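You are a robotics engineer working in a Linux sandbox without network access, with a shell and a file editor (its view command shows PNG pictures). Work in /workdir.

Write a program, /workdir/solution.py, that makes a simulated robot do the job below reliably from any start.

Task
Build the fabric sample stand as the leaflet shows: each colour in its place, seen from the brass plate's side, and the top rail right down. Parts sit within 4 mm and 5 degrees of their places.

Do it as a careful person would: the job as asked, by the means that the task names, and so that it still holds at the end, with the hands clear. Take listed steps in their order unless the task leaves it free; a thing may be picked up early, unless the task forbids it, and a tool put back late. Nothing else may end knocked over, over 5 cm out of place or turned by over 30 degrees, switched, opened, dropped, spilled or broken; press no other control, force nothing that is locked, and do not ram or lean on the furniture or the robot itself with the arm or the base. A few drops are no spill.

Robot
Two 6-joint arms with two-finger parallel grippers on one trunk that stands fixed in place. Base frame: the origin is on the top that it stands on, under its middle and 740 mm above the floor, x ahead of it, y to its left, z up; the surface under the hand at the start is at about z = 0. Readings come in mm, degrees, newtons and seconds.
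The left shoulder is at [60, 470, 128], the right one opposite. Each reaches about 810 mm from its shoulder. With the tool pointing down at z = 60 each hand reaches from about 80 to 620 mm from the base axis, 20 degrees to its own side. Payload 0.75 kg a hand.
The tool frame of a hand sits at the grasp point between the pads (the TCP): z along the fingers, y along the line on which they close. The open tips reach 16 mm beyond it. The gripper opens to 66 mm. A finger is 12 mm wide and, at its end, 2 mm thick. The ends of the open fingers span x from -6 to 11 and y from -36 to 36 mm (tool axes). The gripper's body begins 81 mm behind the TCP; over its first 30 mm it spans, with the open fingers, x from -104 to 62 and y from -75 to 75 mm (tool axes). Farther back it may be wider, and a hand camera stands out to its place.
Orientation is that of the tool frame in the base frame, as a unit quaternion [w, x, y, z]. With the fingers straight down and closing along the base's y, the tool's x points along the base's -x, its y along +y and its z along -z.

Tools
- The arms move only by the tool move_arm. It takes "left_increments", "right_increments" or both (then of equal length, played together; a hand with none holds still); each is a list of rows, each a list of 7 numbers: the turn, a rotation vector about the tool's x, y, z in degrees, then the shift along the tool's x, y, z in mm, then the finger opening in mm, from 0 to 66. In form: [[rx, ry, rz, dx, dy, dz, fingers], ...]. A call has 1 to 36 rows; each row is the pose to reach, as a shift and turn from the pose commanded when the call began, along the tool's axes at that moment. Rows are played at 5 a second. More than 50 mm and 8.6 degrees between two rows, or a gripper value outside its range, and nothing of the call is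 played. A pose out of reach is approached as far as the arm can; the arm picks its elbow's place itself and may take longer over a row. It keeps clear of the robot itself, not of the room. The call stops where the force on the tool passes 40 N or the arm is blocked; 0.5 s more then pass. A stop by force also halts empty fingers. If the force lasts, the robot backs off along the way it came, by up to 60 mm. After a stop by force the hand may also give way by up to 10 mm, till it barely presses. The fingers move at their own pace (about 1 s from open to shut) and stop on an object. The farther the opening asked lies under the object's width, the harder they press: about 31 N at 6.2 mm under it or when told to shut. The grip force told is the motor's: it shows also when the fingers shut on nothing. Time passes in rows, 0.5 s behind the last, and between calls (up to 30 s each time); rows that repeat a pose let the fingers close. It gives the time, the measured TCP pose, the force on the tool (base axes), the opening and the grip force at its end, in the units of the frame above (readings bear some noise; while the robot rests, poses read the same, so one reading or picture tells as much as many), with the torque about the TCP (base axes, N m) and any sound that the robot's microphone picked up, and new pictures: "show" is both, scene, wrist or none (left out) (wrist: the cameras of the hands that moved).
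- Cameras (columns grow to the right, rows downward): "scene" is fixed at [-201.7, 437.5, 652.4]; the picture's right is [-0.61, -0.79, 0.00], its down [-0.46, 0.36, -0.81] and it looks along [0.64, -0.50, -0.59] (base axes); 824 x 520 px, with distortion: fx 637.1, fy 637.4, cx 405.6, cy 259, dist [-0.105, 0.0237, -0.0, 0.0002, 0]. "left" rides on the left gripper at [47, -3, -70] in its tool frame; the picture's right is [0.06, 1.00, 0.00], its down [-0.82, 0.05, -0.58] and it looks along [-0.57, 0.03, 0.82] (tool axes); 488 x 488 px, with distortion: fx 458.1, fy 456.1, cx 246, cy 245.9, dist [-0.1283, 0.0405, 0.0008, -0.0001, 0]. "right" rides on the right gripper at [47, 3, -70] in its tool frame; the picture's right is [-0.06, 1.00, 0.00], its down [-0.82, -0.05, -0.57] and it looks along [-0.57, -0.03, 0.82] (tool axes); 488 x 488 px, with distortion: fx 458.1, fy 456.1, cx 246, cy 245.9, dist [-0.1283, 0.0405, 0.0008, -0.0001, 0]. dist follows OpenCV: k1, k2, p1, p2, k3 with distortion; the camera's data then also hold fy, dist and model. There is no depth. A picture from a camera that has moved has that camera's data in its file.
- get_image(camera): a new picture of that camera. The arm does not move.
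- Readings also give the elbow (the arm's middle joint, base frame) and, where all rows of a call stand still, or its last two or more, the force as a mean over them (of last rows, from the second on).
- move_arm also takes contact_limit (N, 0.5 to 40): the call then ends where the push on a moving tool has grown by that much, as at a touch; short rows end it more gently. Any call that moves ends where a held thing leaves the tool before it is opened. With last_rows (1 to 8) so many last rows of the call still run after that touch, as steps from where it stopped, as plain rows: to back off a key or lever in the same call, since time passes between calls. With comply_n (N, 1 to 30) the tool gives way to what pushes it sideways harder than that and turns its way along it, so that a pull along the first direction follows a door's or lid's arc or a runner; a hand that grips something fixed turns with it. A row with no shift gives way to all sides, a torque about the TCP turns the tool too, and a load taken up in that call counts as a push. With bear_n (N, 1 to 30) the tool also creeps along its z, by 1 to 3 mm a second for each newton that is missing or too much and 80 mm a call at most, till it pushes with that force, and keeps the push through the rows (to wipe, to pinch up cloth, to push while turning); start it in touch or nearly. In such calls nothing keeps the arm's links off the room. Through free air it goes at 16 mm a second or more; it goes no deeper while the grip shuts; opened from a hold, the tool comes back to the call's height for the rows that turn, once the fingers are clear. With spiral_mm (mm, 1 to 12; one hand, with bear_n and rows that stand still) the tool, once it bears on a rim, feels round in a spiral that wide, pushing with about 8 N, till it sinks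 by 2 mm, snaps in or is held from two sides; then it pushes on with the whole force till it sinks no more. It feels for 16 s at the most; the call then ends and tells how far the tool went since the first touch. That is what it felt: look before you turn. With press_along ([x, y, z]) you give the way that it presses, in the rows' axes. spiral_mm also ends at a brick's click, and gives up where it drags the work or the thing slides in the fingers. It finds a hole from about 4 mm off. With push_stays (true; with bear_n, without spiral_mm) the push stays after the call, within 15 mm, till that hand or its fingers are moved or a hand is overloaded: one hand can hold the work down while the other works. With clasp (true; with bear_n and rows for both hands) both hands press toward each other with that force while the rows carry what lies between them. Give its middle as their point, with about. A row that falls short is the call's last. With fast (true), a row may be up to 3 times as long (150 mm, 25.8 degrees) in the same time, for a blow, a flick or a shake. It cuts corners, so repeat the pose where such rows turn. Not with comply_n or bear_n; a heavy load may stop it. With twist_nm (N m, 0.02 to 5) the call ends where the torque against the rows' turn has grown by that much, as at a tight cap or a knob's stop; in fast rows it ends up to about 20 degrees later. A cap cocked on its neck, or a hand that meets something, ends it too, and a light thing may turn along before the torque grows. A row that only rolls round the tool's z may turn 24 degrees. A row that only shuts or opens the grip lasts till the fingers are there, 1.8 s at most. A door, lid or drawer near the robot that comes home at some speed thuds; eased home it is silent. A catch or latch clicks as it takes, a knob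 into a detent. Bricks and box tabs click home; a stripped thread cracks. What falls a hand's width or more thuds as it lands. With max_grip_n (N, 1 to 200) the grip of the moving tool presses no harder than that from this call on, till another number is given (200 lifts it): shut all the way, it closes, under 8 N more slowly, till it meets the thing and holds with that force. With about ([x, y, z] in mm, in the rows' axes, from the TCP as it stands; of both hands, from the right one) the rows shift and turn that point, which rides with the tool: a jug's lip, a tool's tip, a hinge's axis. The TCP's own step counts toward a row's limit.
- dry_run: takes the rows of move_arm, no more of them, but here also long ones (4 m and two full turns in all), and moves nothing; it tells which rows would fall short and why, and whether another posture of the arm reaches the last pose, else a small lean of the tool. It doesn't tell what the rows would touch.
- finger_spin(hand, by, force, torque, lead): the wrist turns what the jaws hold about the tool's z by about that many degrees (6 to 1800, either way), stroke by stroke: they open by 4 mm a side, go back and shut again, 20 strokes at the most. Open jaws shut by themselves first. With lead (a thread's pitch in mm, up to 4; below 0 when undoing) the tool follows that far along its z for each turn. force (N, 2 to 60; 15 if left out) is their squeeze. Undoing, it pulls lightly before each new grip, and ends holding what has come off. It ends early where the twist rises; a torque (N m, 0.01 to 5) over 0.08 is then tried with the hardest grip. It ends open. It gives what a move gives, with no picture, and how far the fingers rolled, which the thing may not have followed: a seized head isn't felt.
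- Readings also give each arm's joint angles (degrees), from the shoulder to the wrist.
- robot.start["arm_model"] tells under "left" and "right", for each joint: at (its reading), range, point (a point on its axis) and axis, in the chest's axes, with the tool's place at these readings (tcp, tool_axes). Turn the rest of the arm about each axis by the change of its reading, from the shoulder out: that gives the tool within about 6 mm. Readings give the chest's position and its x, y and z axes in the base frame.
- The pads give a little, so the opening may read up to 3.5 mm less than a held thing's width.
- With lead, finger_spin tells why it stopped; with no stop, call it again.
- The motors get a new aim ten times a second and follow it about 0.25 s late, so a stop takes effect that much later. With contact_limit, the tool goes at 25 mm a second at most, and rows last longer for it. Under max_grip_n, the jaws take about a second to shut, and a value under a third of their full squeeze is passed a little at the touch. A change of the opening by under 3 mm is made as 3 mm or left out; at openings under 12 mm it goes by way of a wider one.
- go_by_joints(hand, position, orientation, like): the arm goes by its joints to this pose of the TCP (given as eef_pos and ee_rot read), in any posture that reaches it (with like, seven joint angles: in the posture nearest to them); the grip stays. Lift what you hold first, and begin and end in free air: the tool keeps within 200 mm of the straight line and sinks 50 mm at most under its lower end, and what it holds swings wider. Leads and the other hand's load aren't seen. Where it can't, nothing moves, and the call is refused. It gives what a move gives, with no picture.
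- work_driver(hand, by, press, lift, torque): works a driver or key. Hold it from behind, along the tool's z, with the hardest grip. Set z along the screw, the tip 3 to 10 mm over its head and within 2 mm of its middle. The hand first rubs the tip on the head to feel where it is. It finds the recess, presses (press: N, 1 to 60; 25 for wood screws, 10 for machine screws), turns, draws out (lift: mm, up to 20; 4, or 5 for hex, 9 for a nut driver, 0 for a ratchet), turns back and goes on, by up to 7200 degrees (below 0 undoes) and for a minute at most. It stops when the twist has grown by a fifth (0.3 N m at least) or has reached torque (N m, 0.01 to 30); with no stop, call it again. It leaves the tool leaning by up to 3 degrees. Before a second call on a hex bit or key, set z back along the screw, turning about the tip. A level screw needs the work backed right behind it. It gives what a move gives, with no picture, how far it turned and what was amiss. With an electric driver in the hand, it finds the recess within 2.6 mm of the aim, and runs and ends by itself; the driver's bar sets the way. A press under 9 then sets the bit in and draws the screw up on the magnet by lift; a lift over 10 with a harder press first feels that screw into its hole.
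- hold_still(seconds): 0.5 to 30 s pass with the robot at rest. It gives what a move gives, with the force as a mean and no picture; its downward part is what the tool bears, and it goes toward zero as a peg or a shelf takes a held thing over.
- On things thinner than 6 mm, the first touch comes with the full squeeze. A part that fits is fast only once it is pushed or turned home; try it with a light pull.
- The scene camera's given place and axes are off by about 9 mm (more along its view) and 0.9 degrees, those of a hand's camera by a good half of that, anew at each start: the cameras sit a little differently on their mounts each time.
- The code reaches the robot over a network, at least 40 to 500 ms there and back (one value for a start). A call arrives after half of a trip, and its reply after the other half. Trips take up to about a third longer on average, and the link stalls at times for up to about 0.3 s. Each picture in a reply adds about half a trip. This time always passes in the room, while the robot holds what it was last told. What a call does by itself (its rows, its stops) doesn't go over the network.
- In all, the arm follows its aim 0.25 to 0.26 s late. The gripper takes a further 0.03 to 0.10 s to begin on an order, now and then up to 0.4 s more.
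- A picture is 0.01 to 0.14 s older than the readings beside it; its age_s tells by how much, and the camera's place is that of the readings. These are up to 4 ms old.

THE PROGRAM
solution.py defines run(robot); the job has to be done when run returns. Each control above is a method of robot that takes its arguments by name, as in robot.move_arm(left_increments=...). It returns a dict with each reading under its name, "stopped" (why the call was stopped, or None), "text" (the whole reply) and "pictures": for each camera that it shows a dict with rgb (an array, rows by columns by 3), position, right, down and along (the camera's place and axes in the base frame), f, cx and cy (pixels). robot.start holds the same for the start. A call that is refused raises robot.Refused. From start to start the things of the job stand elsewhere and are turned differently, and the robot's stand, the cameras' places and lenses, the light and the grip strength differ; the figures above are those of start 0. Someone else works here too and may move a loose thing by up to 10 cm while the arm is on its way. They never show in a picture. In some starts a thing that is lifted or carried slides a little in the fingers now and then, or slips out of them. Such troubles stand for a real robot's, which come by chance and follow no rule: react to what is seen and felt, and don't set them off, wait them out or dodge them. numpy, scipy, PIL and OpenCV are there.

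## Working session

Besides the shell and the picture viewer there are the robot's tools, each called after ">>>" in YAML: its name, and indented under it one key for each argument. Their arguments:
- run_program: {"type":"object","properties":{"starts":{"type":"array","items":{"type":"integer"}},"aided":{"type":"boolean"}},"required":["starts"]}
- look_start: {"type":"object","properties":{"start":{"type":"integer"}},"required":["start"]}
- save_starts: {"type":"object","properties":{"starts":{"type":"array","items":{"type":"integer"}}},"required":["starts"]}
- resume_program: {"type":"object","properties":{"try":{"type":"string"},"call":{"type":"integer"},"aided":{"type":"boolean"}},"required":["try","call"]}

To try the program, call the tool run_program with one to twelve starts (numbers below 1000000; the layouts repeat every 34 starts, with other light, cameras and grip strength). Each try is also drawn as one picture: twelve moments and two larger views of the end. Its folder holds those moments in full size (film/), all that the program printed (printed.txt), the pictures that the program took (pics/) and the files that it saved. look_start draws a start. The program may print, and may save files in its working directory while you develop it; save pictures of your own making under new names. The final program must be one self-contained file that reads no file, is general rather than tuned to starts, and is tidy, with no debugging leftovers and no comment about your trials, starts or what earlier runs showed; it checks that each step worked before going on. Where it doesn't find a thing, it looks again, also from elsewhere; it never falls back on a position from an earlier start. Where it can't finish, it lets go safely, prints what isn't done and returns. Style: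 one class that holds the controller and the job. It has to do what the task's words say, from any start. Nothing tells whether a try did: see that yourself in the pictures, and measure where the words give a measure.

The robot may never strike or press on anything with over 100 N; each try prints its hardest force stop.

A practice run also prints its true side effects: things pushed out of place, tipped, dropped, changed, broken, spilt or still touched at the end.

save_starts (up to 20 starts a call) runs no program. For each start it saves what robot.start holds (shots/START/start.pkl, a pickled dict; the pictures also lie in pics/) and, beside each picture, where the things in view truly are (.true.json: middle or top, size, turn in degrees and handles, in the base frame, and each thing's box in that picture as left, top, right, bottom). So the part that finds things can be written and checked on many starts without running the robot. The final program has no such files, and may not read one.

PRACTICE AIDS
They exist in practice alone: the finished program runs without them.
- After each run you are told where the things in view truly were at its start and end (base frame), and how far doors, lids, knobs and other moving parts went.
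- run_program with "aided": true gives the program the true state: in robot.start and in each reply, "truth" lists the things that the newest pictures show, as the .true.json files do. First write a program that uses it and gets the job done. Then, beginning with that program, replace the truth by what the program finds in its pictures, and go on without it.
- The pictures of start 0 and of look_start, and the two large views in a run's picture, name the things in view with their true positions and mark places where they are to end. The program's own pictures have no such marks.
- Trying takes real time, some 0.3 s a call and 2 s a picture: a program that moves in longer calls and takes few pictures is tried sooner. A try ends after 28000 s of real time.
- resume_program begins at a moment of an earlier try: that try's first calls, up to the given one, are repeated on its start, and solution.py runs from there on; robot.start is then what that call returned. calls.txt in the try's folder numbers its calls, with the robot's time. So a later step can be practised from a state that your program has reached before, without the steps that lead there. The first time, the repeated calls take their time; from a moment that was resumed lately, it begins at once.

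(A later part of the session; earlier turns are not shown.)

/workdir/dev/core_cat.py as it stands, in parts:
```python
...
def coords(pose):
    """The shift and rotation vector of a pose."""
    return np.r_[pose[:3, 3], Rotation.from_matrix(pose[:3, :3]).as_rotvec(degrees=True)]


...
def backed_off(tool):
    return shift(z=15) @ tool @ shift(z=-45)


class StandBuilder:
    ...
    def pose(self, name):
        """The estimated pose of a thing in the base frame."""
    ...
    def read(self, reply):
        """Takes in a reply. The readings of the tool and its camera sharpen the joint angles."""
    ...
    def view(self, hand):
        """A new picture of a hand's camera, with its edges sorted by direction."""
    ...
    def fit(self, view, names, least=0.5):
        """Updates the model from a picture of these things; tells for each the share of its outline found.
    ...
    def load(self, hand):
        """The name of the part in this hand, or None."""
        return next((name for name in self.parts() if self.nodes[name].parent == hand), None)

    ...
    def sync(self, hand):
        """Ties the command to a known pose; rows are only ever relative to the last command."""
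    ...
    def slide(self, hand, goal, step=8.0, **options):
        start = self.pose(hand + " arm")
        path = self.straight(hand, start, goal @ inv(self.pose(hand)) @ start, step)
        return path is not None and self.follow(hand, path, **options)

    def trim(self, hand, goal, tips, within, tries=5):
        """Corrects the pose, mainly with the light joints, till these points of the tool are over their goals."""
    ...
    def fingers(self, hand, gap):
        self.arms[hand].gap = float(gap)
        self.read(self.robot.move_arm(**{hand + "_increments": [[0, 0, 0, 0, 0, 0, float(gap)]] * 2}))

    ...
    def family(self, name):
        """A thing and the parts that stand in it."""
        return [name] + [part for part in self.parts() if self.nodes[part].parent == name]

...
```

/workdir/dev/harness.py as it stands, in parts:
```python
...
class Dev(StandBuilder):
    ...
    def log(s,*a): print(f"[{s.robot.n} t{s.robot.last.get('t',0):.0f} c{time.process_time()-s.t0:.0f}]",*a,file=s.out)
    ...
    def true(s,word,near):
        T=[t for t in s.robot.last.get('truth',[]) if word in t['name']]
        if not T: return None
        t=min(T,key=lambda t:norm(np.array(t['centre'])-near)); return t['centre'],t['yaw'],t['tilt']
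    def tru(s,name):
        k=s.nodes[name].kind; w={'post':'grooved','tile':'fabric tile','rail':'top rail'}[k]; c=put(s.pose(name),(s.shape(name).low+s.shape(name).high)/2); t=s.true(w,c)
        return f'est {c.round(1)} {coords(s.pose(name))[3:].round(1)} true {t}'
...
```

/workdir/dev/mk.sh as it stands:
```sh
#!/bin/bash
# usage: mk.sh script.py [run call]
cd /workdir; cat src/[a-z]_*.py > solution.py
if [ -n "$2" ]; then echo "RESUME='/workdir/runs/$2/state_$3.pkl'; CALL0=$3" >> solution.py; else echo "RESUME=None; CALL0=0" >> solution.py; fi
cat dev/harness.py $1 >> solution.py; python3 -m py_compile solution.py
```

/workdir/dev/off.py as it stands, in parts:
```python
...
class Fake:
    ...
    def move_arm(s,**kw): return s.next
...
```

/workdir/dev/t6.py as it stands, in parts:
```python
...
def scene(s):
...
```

View /workdir/start0/pics/000_scene.png

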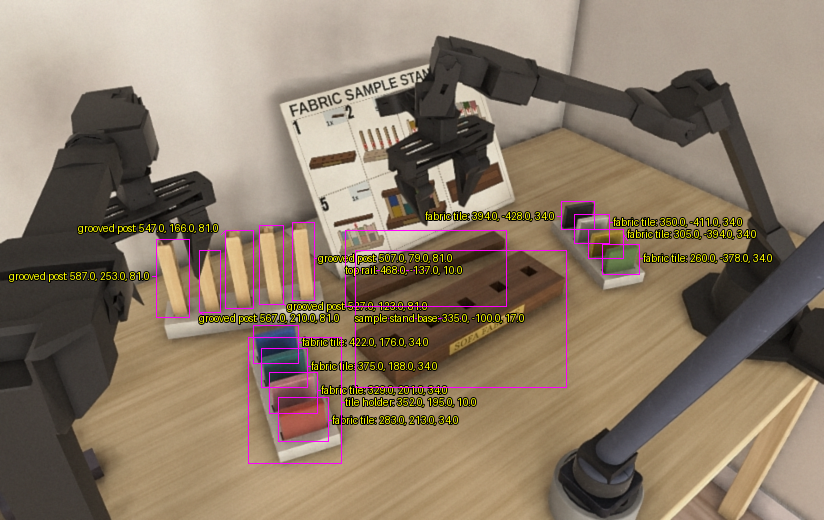

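```bash
cd /workdir; ls runs runs/016_start0 | head -60; ls shots | tr '\n' ' '; cat dev/rv.py dev/vs.py dev/off.py dev/fake.py; tail -30 runs/016_start0/out.txt
```

```text
runs:
002_start1
004_start0
005_start0
005_start3
006_start0
006_start3
007_start0
008_start0
009_start3
010_start3
011_start0
011_start13
011_start19
011_start26
011_start32
011_start7
012_start0
012_start3
013_start3
014_start3
015_start3
016_start0
016_start21
016_start22

runs/016_start0:
calls.txt
film
film.png
moves.pkl
out.txt
pics
printed.txt
solution.py
state_125.pkl
state_149.pkl
state_175.pkl
state_201.pkl
state_224.pkl
state_246.pkl
state_268.pkl
state_296.pkl
state_317.pkl
state_337.pkl
state_361.pkl
state_381.pkl
state_401.pkl
state_419.pkl
state_439.pkl
state_44.pkl
state_459.pkl
state_478.pkl
state_71.pkl
state_94.pkl
v
0 1 10 11 12 13 14 15 16 17 18 19 2 20 21 22 23 24 25 26 27 28 29 3 30 31 32 33 4 5 6 7 8 9 # replay one saved view
exec(open('dev/off.py').read())
SH=make_shapes()
def load(run,n):
    hand,rep,D=pickle.load(open(f'runs/{run}/v/{n:03d}.pkl','rb'))
    b=StandBuilder.__new__(StandBuilder); b.shapes=SH; b.grips=make_grips(); vars(b).update(D); b.robot=Fake(None); b.robot.next=rep
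    return b,hand,b.view(hand),rep['pictures'][hand]['rgb']
def crop(b,v,im,P,scale,half=220):
    c=(v.size-1-project(v,put(inv(b.pose(v.eye)),np.array(P,float))))*scale; c=c.astype(int).clip(half,488*scale-half)
    return im[c[1]-half:c[1]+half,c[0]-half:c[0]+half].copy()
import sys,glob,cv2; sys.path.insert(0,'dev'); from logsheet import grid
run,cols,size=sys.argv[1],int(sys.argv[2]),int(sys.argv[3]); F=sorted(glob.glob(f'runs/{run}/v/*.jpg'))
if len(sys.argv)>4:
    N=[]
    for a in sys.argv[4:]: N+=list(range(int(a.split('-')[0]),int(a.split('-')[-1])+1))
    F=[f for f in F if int(f.split('/')[-1][:3]) in N]
grid([cv2.imread(f) for f in F],'dev/a.png',cols,size)
import sys,pickle,time,glob,json
sys.path.insert(0,'dev'); from logsheet import grid as sheet
src=''.join(open(f).read() for f in sorted(glob.glob('src/[a-z]_*.py')))
exec(compile(src,'core','exec'),globals()); open('dev/core_cat.py','w').write(src)
np.set_printoptions(suppress=True,linewidth=200,precision=2)
class Fake:
    def __init__(s,start): s.start=start; s.next=None
    def move_arm(s,**kw): return s.next
    def set(s,q,r,gap={}):
        s.next=dict(r)
        for h in SIDE:
            m=forward(h,q[h]); s.next.update({h+'_eef_pos':m[:3,3],h+'_ee_rot':np.roll(Rotation.from_matrix(m[:3,:3]).as_quat(),1),h+'_joint angles':np.insert(q[h],2,0),h+'_opening':gap.get(h,66)})
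def draw(b,view,names,rgb,scale=1,text=''):
    im=cv2.resize(rgb[:,:,::-1],None,fx=scale,fy=scale,interpolation=cv2.INTER_CUBIC)
    s=b.outline(view,names)
    if len(s.owner):
        _,px,n,_=b.linearise(view,s); t,f=b.edges_near(view,px,n,2); g=f&(norm(t-px,axis=1)<1)
        for p,k,r in zip(px,g,s.rim): cv2.circle(im,tuple(int(v) for v in ((p+.5)*scale-.5)*16),18,((0,255,0) if r else (255,255,0)) if k else ((0,0,255) if r else (255,0,255)),-1,cv2.LINE_AA,4)
    im=im[::-1,::-1].copy(); cv2.putText(im,text,(5,22),0,0.7,(0,0,255),2); return im
def wire(b,view,bodies,rgb,scale=2,gamma=0.6):
    im=cv2.resize((255*(rgb[:,:,::-1]/255.)**gamma).astype(np.uint8),None,fx=scale,fy=scale,interpolation=cv2.INTER_CUBIC)
    for sh,pose in bodies:
        P=np.vstack([sh.points+sh.along*k*sh.step/4 for k in(-2,-1,0,1)]); P=put(inv(b.pose(view.eye))@pose,P); P=P[P[:,2]>5]
        for p in project(view,P): cv2.circle(im,tuple(int(v) for v in ((p+.5)*scale-.5)*16),10,(0,255,0),-1,cv2.LINE_AA,4)
    return im[::-1,::-1].copy()
import pickle,sys,time
sys.path.insert(0,'.')
import solution
s=pickle.load(open('shots/0/start.pkl','rb'))
class R:
    start=s
    def move_arm(self,**k): return s
import builtins
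solution.print=lambda *a:None
solution.B.save=lambda s:None
t=time.time(); solution.run(R()); print(time.time()-t)
[453 t1171 c58]   trim 0 [-0.5 -0.4 -0.9 -0.4 -0.4 -1. ] [-0.1  0.2 -0.1]
[454 t1172 c59] fit 107 l {'base': 1.0, 'right tile 0': 0.89, 'right tile 1': 0.0, 'right tile 2': 0.5, 'right tile 3': 0.88, 'left tile 0': 0.0, 'left tile 2': 0.0, 'left tile 3': 0.0, 'post 0': 0.0, 'post 1': 0.0, 'post 2': 0.95, 'post 3': 0.96, 'post 4': 0.96} [-0.1 -0.  -0.1 -0.   0.   0. ]
[454 t1172 c59] fit 107 l {'left tile 1': 0.97} [ 0.   0.  -0.  -0.2  0.   0. ]
[454 t1172 c59]   watch True rel [-0.7 -0.4 70.8 -0.3  0.2 -0. ] slip [ 0.3 -1.2 -0.5  0.5 -0.2 -0.1] est [ 336.7 -204.3  189.6] [-0.3  0.3  0. ] true ([334.0, -200.0, 190.0], -90.0, 1)
[454 t1172 c59]   trim 0 [-0.6 -0.4 -1.  -0.6 -0.4 -1.3] [-0.3  0.2 -0. ]
[455 t1175 c59]   slid [-0.3 -0.8 53.1 -0.2 -0.   0.1] [1.9, 2.0, 8.0] 10.9
[456 t1179 c59]   slid [ 0.4 -0.  -0.5  0.1 -0.2 -0.3] [1.8, 2.7, 12.3] 10.9
[459 t1184 c59] fit 108 l {'base': 1.0, 'right tile 0': 0.94, 'right tile 1': 0.0, 'right tile 2': 0.5, 'right tile 3': 0.12, 'left tile 0': 0.0, 'left tile 1': 1.0, 'left tile 2': 0.0, 'left tile 3': 0.0, 'post 0': 0.0, 'post 1': 0.0, 'post 2': 0.76, 'post 3': 0.72, 'post 4': 0.98} [ 0.2  0.  -0.1  0.  -0.  -0. ]
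[459 t1184 c59] LEAVE left tile 1 True [-0.1 -0.  -0.5  0.1 -0.2 -0.1] est [ 337.  -204.1  118.3] [ 0.1 -0.1 -0.1] true ([335.0, -201.0, 119.0], -90.0, 0)
[459 t1184 c59] MARK left tile 1
[459 t1184 c59] PLAN rail right lean 0 [-0. -1.] to [ 337. -102.  147.    0.    0.    0.] fall 0
[461 t1190 c59] fit 109 r {'rail': 0.91} [-0.5 -1.  -0.8 -0.   0.   0. ]
[463 t1193 c59]   trim 0 [0.2 0.5 0.4] [-0.  -0.1  0.3]
[464 t1195 c59]   trim 0 [-0.3 -0.5  0.2] [ 0.  -0.2  0.2]
[466 t1200 c59] TAKE rail True 33.5 [-0.   1.6  2.5  0.3  0.   0. ]
[469 t1212 c60] fit 110 r {'rail': 1.0} [ 0.3  0.2 -0.9  0.5 -0.   0.2]
[471 t1219 c60] fit 111 l {'base': 1.0, 'right tile 0': 1.0, 'right tile 1': 0.88, 'right tile 2': 1.0, 'right tile 3': 1.0, 'left tile 0': 0.88, 'left tile 1': 0.92, 'left tile 2': 0.62, 'left tile 3': 1.0, 'post 0': 0.76, 'post 1': 0.82, 'post 2': 0.97, 'post 3': 0.94, 'post 4': 1.0} [ 0.6 -0.4 -0.  -0.  -0.   0.1]
[471 t1219 c60] fit 111 l {'rail': 0.98} [-0.  -2.   0.3 -0.3  0.  -0. ]
[471 t1219 c60]   watch True rel [-1.  -2.3 30.4 -0.3  0.3  0.3] slip [ 0.3 -1.8 -0.5  0.1  0.   0.2] est [ 336.3 -104.4  187.8] [-0.3  0.4  0.4] true ([333.0, -101.0, 189.0], 90.0, 0)
[472 t1221 c60]   slid [ 0.3 -0.2 15.  -0.2  0.2  0.1] [2.8, 1.8, 6.9] 33.5
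[472 t1221 c60]   trim 0 [ 0.5 -0.2  0.4  0.1 -0.2 -0.3] [-0.2  0.2  0.1]
[473 t1222 c61] fit 112 l {'base': 0.96, 'right tile 0': 1.0, 'right tile 1': 0.88, 'right tile 2': 0.75, 'right tile 3': 1.0, 'left tile 0': 1.0, 'left tile 1': 1.0, 'left tile 2': 0.62, 'left tile 3': 0.75, 'post 0': 0.79, 'post 1': 0.88, 'post 2': 1.0, 'post 3': 1.0, 'post 4': 1.0} [ 0.3 -0.1  0.  -0.  -0.   0. ]
[473 t1222 c61] fit 112 l {'rail': 0.9} [-0.1  0.2 -0.3 -0.   0.  -0.1]
[473 t1222 c61]   watch True rel [ 0.  -0.  14.4 -0.2  0.2  0. ] slip [ 0.3 -1.7 -0.8  0.1  0.   0.1] est [ 337.3 -102.2  171.9] [-0.2  0.3  0.1] true ([335.0, -99.0, 173.0], 90.0, 0)
[473 t1222 c61]   trim 0 [ 0.2 -0.   0.  -0.  -0.  -1.1] [-0.2  0.2  0. ]
[474 t1224 c61]   slid [ 0.3  0.   0.9  0.3 -0.6  0.1] [13.5, 16.1, 8.2] 33.5
[475 t1226 c61]   slid [-0.3 -0.4  0.8  0.3 -0.3 -0.2] [-2.2, 0.8, 9.4] 33.5
[478 t1231 c61] fit 113 l {'base': 1.0, 'right tile 0': 1.0, 'right tile 1': 0.88, 'right tile 2': 0.75, 'right tile 3': 1.0, 'rail': 1.0, 'left tile 0': 1.0, 'left tile 1': 1.0, 'left tile 2': 0.62, 'left tile 3': 0.75, 'post 0': 0.8, 'post 1': 0.89, 'post 2': 0.92, 'post 3': 1.0, 'post 4': 1.0} [ 0.1 -0.3 -0.  -0.   0.  -0. ]
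[478 t1231 c61] LEAVE rail True [ 0.3 -0.2  0.4 -0.1  0.4 -0.2] est [ 337.6 -102.4  157.9] [-0.1  0.5 -0.2] true ([335.0, -99.0, 159.0], 90.0, 0)
[478 t1231 c61] MARK rail
```

```bash
cd /workdir; ls shots/0 shots/0/pics; python3 - <<'E'
import json,glob
for f in glob.glob('shots/0/pics/*scene.true.json'):
    d=json.load(open(f))
    for t in (d if isinstance(d,list) else d.get('things',d)):
        print(t)
E
cat runs/016_start0/printed.txt | tail -20; ls runs/016_start0/film
```

```text
shots/0:
pics
start.pkl

shots/0/pics:
000_left.json
000_left.png
000_left.true.json
000_right.json
000_right.png
000_right.true.json
000_scene.json
000_scene.png
000_scene.true.json
{'name': 'grooved post', 'centre': [587.0, 253.0, 81.0], 'size': [20.0, 22.0, 146.0], 'yaw': -115.0, 'tilt': 0, 'foot_top_z': [8.0, 154.0], 'box': [156, 239, 189, 317]}
{'name': 'grooved post', 'centre': [567.0, 210.0, 81.0], 'size': [20.0, 22.0, 146.0], 'yaw': -115.0, 'tilt': 0, 'foot_top_z': [8.0, 154.0], 'box': [199, 250, 220, 312]}
{'name': 'grooved post', 'centre': [547.0, 166.0, 81.0], 'size': [20.0, 22.0, 146.0], 'yaw': -115.0, 'tilt': 0, 'foot_top_z': [8.0, 154.0], 'box': [225, 230, 253, 308]}
{'name': 'grooved post', 'centre': [527.0, 123.0, 81.0], 'size': [20.0, 22.0, 146.0], 'yaw': -115.0, 'tilt': 0, 'foot_top_z': [8.0, 154.0], 'box': [259, 225, 283, 304]}
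{'name': 'grooved post', 'centre': [507.0, 79.0, 81.0], 'size': [20.0, 22.0, 146.0], 'yaw': -115.0, 'tilt': 0, 'foot_top_z': [8.0, 154.0], 'box': [292, 222, 314, 300]}
{'name': 'fabric tile', 'centre': [305.0, -394.0, 34.0], 'size': [57.0, 12.0, 57.0], 'yaw': -111.0, 'tilt': 0, 'foot_top_z': [6.0, 63.0], 'box': [588, 229, 623, 258]}
{'name': 'fabric tile', 'centre': [375.0, 188.0, 34.0], 'size': [57.0, 12.0, 57.0], 'yaw': -105.0, 'tilt': 0, 'foot_top_z': [6.0, 63.0], 'box': [261, 348, 307, 387]}
{'name': 'fabric tile', 'centre': [283.0, 213.0, 34.0], 'size': [57.0, 12.0, 57.0], 'yaw': -105.0, 'tilt': 0, 'foot_top_z': [6.0, 63.0], 'box': [278, 397, 328, 441]}
{'name': 'fabric tile', 'centre': [394.0, -428.0, 34.0], 'size': [57.0, 12.0, 57.0], 'yaw': -111.0, 'tilt': 0, 'foot_top_z': [6.0, 63.0], 'box': [561, 201, 594, 229]}
{'name': 'fabric tile', 'centre': [422.0, 176.0, 34.0], 'size': [57.0, 12.0, 57.0], 'yaw': -105.0, 'tilt': 0, 'foot_top_z': [6.0, 63.0], 'box': [253, 325, 298, 363]}
{'name': 'fabric tile', 'centre': [350.0, -411.0, 34.0], 'size': [57.0, 12.0, 57.0], 'yaw': -111.0, 'tilt': 0, 'foot_top_z': [6.0, 63.0], 'box': [574, 214, 609, 243]}
{'name': 'fabric tile', 'centre': [260.0, -378.0, 34.0], 'size': [57.0, 12.0, 57.0], 'yaw': -111.0, 'tilt': 0, 'foot_top_z': [6.0, 63.0], 'box': [602, 244, 639, 274]}
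{'name': 'fabric tile', 'centre': [329.0, 201.0, 34.0], 'size': [57.0, 12.0, 57.0], 'yaw': -105.0, 'tilt': 0, 'foot_top_z': [6.0, 63.0], 'box': [269, 372, 317, 413]}
{'name': 'top rail', 'centre': [468.0, -137.0, 10.0], 'size': [306.0, 34.0, 20.0], 'yaw': 85.0, 'tilt': 0, 'foot_top_z': [0.0, 20.0], 'box': [345, 230, 506, 306]}
{'name': 'sample stand base', 'centre': [335.0, -100.0, 17.0], 'size': [340.0, 100.0, 34.0], 'yaw': -90.0, 'tilt': 0, 'foot_top_z': [0.0, 34.0], 'box': [355, 250, 566, 387]}
{'name': 'tile holder', 'centre': [352.0, 195.0, 10.0], 'size': [78.0, 190.0, 20.0], 'yaw': -105.0, 'tilt': 0, 'foot_top_z': [0.0, 20.0], 'box': [248, 337, 341, 463]}
00_0s.png
01_41s.png
02_83s.png
03_139s.png
04_193s.png
05_278s.png
06_407s.png
07_564s.png
08_737s.png
09_924s.png
10_1092s.png
11_1231s.png
```

View /workdir/runs/016_start0/film.png

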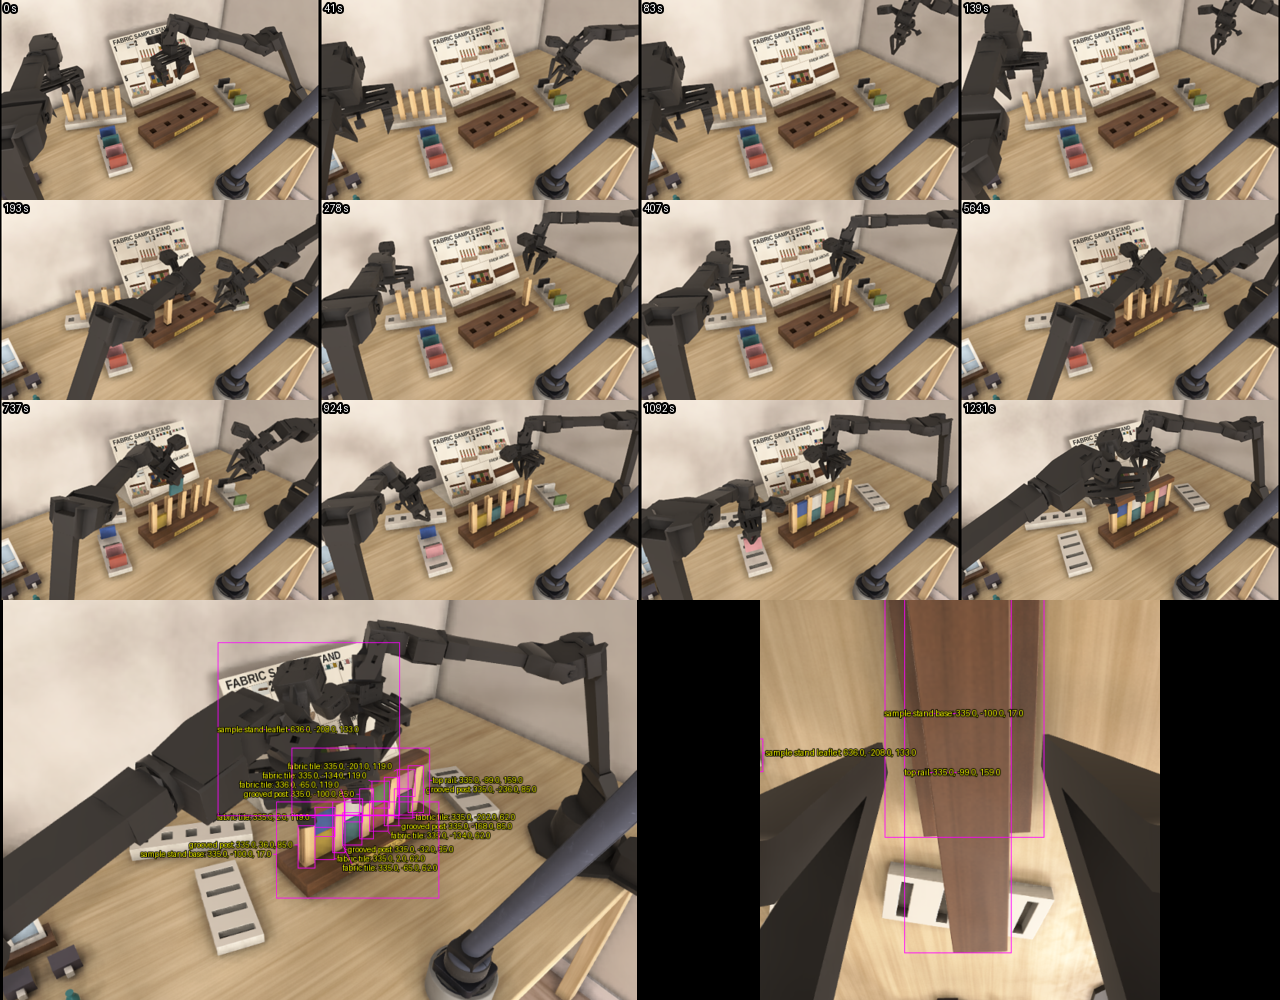

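```bash
cd /workdir; cat > dev/s4.py <<'E'
def script(b):
    h='right'; g=b.grips['rail'][0]
    for g in b.grips['rail']:
        if norm(coords(inv(b.pose(h))@b.pose('rail')@g.tool)[3:])<5: break
    def rep(t):
        v=b.view('left'); b.fit(v,b.family('base')); b.log(t,coords(b.pose(h)).round(1),b.robot.last['right_ft_force'],b.tru('rail'))
    rep('before')
    goal=b.pose('rail')@g.tool
    b.fingers(h,48); b.slide(h,goal); b.trim(h,goal,np.zeros(3),1.0,3); b.fingers(h,0); rep('held')
    for n in (10,20,30):
        b.read(b.robot.move_arm(right_increments=[[0,0,0,0,0,0,0]]*12,bear_n=n,push_stays=True)); b.log(b.robot.last['text'])
        rep(f'pressed {n}')
    b.fingers(h,50); b.sync(h); b.slide(h,backed_off(b.pose(h))); rep('after')
E
dev/mk.sh dev/s4.py 016_start0 478
```

```text
(no output)
```

>>> resume_program:
  try: "016_start0"
  call: 478
  aided: true

```text
start 0: the program ran to its end; ended at 1257 s after 15 calls; force stops 0; side effects: none; picture: runs/017_start0/film.png
truly, at the start (base frame, mm): grooved post middle [587.0, 253.0, 81.0], turned -115.0 degrees; grooved post middle [567.0, 210.0, 81.0], turned -115.0 degrees; grooved post middle [547.0, 166.0, 81.0], turned -115.0 degrees; grooved post middle [527.0, 123.0, 81.0], turned -115.0 degrees; grooved post middle [507.0, 79.0, 81.0], turned -115.0 degrees; fabric tile middle [305.0, -394.0, 34.0], turned -111.0 degrees; fabric tile middle [375.0, 188.0, 34.0], turned -105.0 degrees; fabric tile middle [283.0, 213.0, 34.0], turned -105.0 degrees; fabric tile middle [394.0, -428.0, 34.0], turned -111.0 degrees; fabric tile middle [422.0, 176.0, 34.0], turned -105.0 degrees; fabric tile middle [350.0, -411.0, 34.0], turned -111.0 degrees; fabric tile middle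 [260.0, -378.0, 34.0], turned -111.0 degrees; fabric tile middle [329.0, 201.0, 34.0], turned -105.0 degrees; top rail middle [468.0, -137.0, 10.0], turned 85.0 degrees; sample stand base middle [335.0, -100.0, 17.0], turned -90.0 degrees; tile holder middle [352.0, 195.0, 10.0], turned -105.0 degrees
truly, at the end (base frame, mm): grooved post middle [335.0, -236.0, 85.0], turned -90.0 degrees; grooved post middle [335.0, -168.0, 85.0], turned -90.0 degrees; grooved post middle [335.0, -100.0, 85.0], turned -90.0 degrees; grooved post middle [335.0, -32.0, 85.0], turned -90.0 degrees; grooved post middle [335.0, 36.0, 85.0], turned -90.0 degrees; fabric tile middle [335.0, 2.0, 62.0], turned -90.0 degrees; fabric tile middle [335.0, -65.0, 62.0], turned -90.0 degrees; fabric tile middle [335.0, -133.0, 62.0], turned -90.0 degrees; fabric tile middle [335.0, -201.0, 62.0], turned -90.0 degrees; fabric tile middle [335.0, 2.0, 119.0], turned -90.0 degrees; fabric tile middle [336.0, -65.0, 119.0], turned -90.0 degrees; fabric tile middle [335.0, -133.0, 119.0], turned -90.0 degrees; fabric tile middle [335.0, -201.0, 119.0], turned -90.0 degrees; top rail middle [336.0, -99.0, 159.0], turned 90.0 degrees; sample stand base middle [335.0, -100.0, 17.0], turned -90.0 degrees; sample stand leaflet middle [636.0, -208.0, 133.0], turned -89.0 degrees
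```

```bash
cd /workdir; grep -v " fit " runs/017_start0/out.txt | cut -c1-330 | head -80
```

```text
[479 t1232 c0] before [ 337.9 -102.   224.2  126.5 -127.8    0.4] [-13.0, -15.5, -8.8] est [ 337.8 -102.6  157.7] [-0.1  0.7 -0.2] true ([335.0, -99.0, 159.0], 90.0, 0)
[481 t1236 c0]   trim 0 [ 0.7 -0.5 -0.2] [-0.2  0.1 -0.1]
[483 t1238 c1] held [ 338.6 -103.4  167.6  126.4 -127.1   -0.6] [5.2, 6.0, 10.7] est [ 337.9 -102.6  157.8] [-0.1  0.8 -0.2] true ([336.0, -99.0, 159.0], 90.0, 1)
[484 t1242 c1] t: 1241.6
left_eef_pos: [162.7, 122.1, 315.9]
left_ee_rot: [0.249, 0.405, 0.849, -0.229]
left_ft_force: [0.0, 3.1, -1.9]
left_mean force: [-0.18, 2.84, -0.57]
left_ft_torque: [0.07, 0.04, 0.0]
left_opening: 65.5
left_grip_force: 0.1
left_joint angles: [76.5, -22.6, 0.0, 104.5, -6.2, 59.1, 26.7]
left_elbow: [46.2, 529.0, 427.9]
right_eef_pos: [336.6, -103.7, 169.7]
right_ee_rot: [-0.002, -0.685, 0.728, 0.022]
right_ft_force: [7.9, 9.9, 17.6]
right_mean force: [8.21, 10.57, 18.09]
right_still pressing with: 10
right_ft_torque: [-0.41, 0.16, 0.03]
right_opening: 33.5
right_grip_force: 31.5
right_joint angles: [51.9, 20.1, 0.0, 73.7, 2.5, 86.1, -34.8]
right_elbow: [158.0, -345.0, 389.0]
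right joints allow a turn about the tool's z of: [210.0, -140.0]
chest position: [0.1, 0.1, 128.0]
chest axes: [[1.0, 0.0, 0.0002], [0.0, 1.0, 0.0], [-0.0002, 0.0, 1.0]]
[485 t1242 c1] pressed 10 [ 339.1 -102.7  167.8  126.8 -127.5   -0.7] [7.2, 9.4, 18.0] est [ 338.  -102.5  157.9] [-0.   0.8 -0.2] true ([336.0, -98.0, 159.0], 90.0, 0)
[486 t1246 c1] t: 1245.6
left_eef_pos: [162.5, 122.1, 316.1]
left_ee_rot: [0.249, 0.405, 0.849, -0.229]
left_ft_force: [0.2, 2.2, -0.6]
left_mean force: [-0.05, 2.36, -0.34]
left_ft_torque: [0.09, 0.03, 0.01]
left_opening: 65.5
left_grip_force: 0.0
left_joint angles: [76.5, -22.6, 0.0, 104.5, -6.2, 59.1, 26.7]
left_elbow: [46.2, 529.0, 427.9]
right_eef_pos: [336.4, -103.1, 168.9]
right_ee_rot: [0.013, -0.684, 0.729, 0.024]
right_ft_force: [7.6, 9.8, 29.8]
right_mean force: [7.49, 9.88, 27.37]
right_still pressing with: 20
right_ft_torque: [-0.53, 0.29, 0.03]
right_opening: 33.5
right_grip_force: 31.0
right_joint angles: [51.9, 19.0, 0.0, 75.6, 2.5, 83.6, -34.8]
right_elbow: [155.1, -349.0, 391.8]
right joints allow a turn about the tool's z of: [210.0, -140.0]
chest position: [0.1, 0.1, 128.0]
chest axes: [[1.0, 0.0, 0.0003], [0.0, 1.0, -0.0001], [-0.0003, 0.0001, 1.0]]
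[487 t1246 c1] pressed 20 [ 339.1 -102.   167.1 -125.8  126.6    1.1] [6.9, 8.5, 28.8] est [ 338.  -102.5  157.9] [-0.   0.8 -0.1] true ([337.0, -97.0, 159.0], 90.0, 0)
[488 t1250 c1] t: 1249.6
left_eef_pos: [162.5, 122.0, 316.1]
left_ee_rot: [0.249, 0.405, 0.849, -0.229]
left_ft_force: [-0.9, 1.7, 0.1]
left_mean force: [-0.12, 1.96, -0.38]
left_ft_torque: [0.05, 0.03, -0.02]
left_opening: 65.5
left_grip_force: 0.0
left_joint angles: [76.5, -22.6, 0.0, 104.5, -6.2, 59.1, 26.7]
left_elbow: [46.0, 528.0, 428.1]
right_eef_pos: [336.9, -99.9, 119.3]
right_ee_rot: [0.016, -0.684, 0.729, 0.025]
right_ft_force: [5.0, 5.0, 27.2]
right_mean force: [4.2, 4.63, 24.21]
right_still pressing with: 30
right_ft_torque: [-0.29, 0.17, 0.04]
right_opening: 24.1
right_grip_force: 31.5
right_joint angles: [52.1, 20.8, 0.0, 82.4, 2.6, 74.5, -34.9]
right_elbow: [160.1, -341.8, 387.0]
right joints allow a turn about the tool's z of: [210.0, -140.0]
chest position: [0.1, 0.1, 128.0]
chest axes: [[1.0, 0.0, 0.0003], [0.0, 1.0, -0.0001], [-0.0003, 0.0001, 1.0]]
[489 t1251 c1] pressed 30 [ 337.4  -97.3  110.3 -125.5  125.9    1.8] [2.2, 2.5, 33.7] est [ 338.1 -102.5  157.8] [-0.   0.8 -0.1] true ([334.0, -97.0, 159.0], 90.0, 0)
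[493 t1257 c1] after [ 338.1 -100.9  159.4 -126.1  126.2    0.5] [-2.3, -1.1, -8.6] est [ 338.2 -102.5  157.8] [-0.   0.9 -0.1] true ([336.0, -99.0, 159.0], 90.0, 0)
```

```bash
cd /workdir; python3 - <<'E'
import json,glob
for s in range(34):
    seen={}; base=None
    for f in glob.glob(f'shots/{s}/pics/*.true.json'):
        d=json.load(open(f))
        for t in (d if isinstance(d,list) else d.get('things',d)):
            if t['name']=='sample stand base': base=t['centre']
            if t['name'] not in('grooved post','fabric tile','top rail','sample stand base','tile holder','post holder','sample stand leaflet'): seen[t['name'],tuple(t['centre'])]=t['size']
    print(s,base,seen)
E
ls runs/*/v -d | while read d; do echo $d $(ls $d | wc -l); done
```

```text
0 [335.0, -100.0, 17.0] {}
1 [335.0, -100.0, 17.0] {('model vase', (313.0, 472.0, 19.0)): [19.0, 19.0, 37.0]}
2 None {('model vase', (313.0, 522.0, 19.0)): [19.0, 19.0, 37.0], ('model drawer', (390.0, 513.0, 10.0)): [43.0, 48.0, 20.0]}
3 None {}
4 [335.0, -100.0, 17.0] {}
5 None {('model vase', (313.0, 522.0, 19.0)): [19.0, 19.0, 37.0]}
6 None {('model drawer', (390.0, 513.0, 10.0)): [43.0, 48.0, 20.0]}
7 None {('model vase', (313.0, 522.0, 19.0)): [19.0, 19.0, 37.0]}
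8 None {('model drawer', (390.0, 513.0, 10.0)): [43.0, 48.0, 20.0], ('model window', (467.0, 625.0, 76.0)): [200.0, 12.0, 139.0]}
9 None {}
10 None {('model vase', (313.0, 472.0, 19.0)): [19.0, 19.0, 37.0]}
11 None {('model vase', (313.0, 522.0, 19.0)): [19.0, 19.0, 37.0]}
12 None {('model vase', (313.0, 522.0, 19.0)): [19.0, 19.0, 37.0], ('model drawer', (390.0, 513.0, 10.0)): [43.0, 48.0, 20.0]}
13 None {('model drawer', (390.0, 563.0, 10.0)): [43.0, 48.0, 20.0], ('model vase', (313.0, 572.0, 19.0)): [19.0, 19.0, 37.0]}
14 None {}
15 None {}
16 None {('model drawer', (340.0, 563.0, 10.0)): [43.0, 48.0, 20.0]}
17 None {('model vase', (313.0, 522.0, 19.0)): [19.0, 19.0, 37.0]}
18 None {('model vase', (313.0, 522.0, 19.0)): [19.0, 19.0, 37.0]}
19 None {('model vase', (313.0, 522.0, 19.0)): [19.0, 19.0, 37.0]}
20 None {('model vase', (313.0, 522.0, 19.0)): [19.0, 19.0, 37.0]}
21 None {('model vase', (313.0, 572.0, 19.0)): [19.0, 19.0, 37.0]}
22 [335.0, -50.0, 17.0] {('model vase', (313.0, 522.0, 19.0)): [19.0, 19.0, 37.0]}
23 None {('model drawer', (390.0, 513.0, 10.0)): [43.0, 48.0, 20.0]}
24 None {('model drawer', (340.0, 563.0, 10.0)): [43.0, 48.0, 20.0]}
25 None {('model drawer', (390.0, 513.0, 10.0)): [43.0, 48.0, 20.0]}
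26 None {('model drawer', (340.0, 563.0, 10.0)): [43.0, 48.0, 20.0], ('model vase', (263.0, 572.0, 19.0)): [19.0, 19.0, 37.0]}
27 None {('model vase', (313.0, 522.0, 19.0)): [19.0, 19.0, 37.0]}
28 None {}
29 None {('model drawer', (340.0, 563.0, 10.0)): [43.0, 48.0, 20.0], ('model window', (417.0, 675.0, 76.0)): [200.0, 12.0, 139.0]}
30 None {('model drawer', (390.0, 513.0, 10.0)): [43.0, 48.0, 20.0]}
31 None {}
32 None {('model drawer', (340.0, 563.0, 10.0)): [43.0, 48.0, 20.0], ('model window', (417.0, 675.0, 76.0)): [200.0, 12.0, 139.0]}
33 None {('model drawer', (390.0, 513.0, 10.0)): [43.0, 48.0, 20.0]}
runs/012_start0/v 36
runs/012_start3/v 40
runs/013_start3/v 0
runs/014_start3/v 28
runs/015_start3/v 136
runs/016_start0/v 226
runs/016_start21/v 94
runs/016_start22/v 148
runs/017_start0/v 12
```

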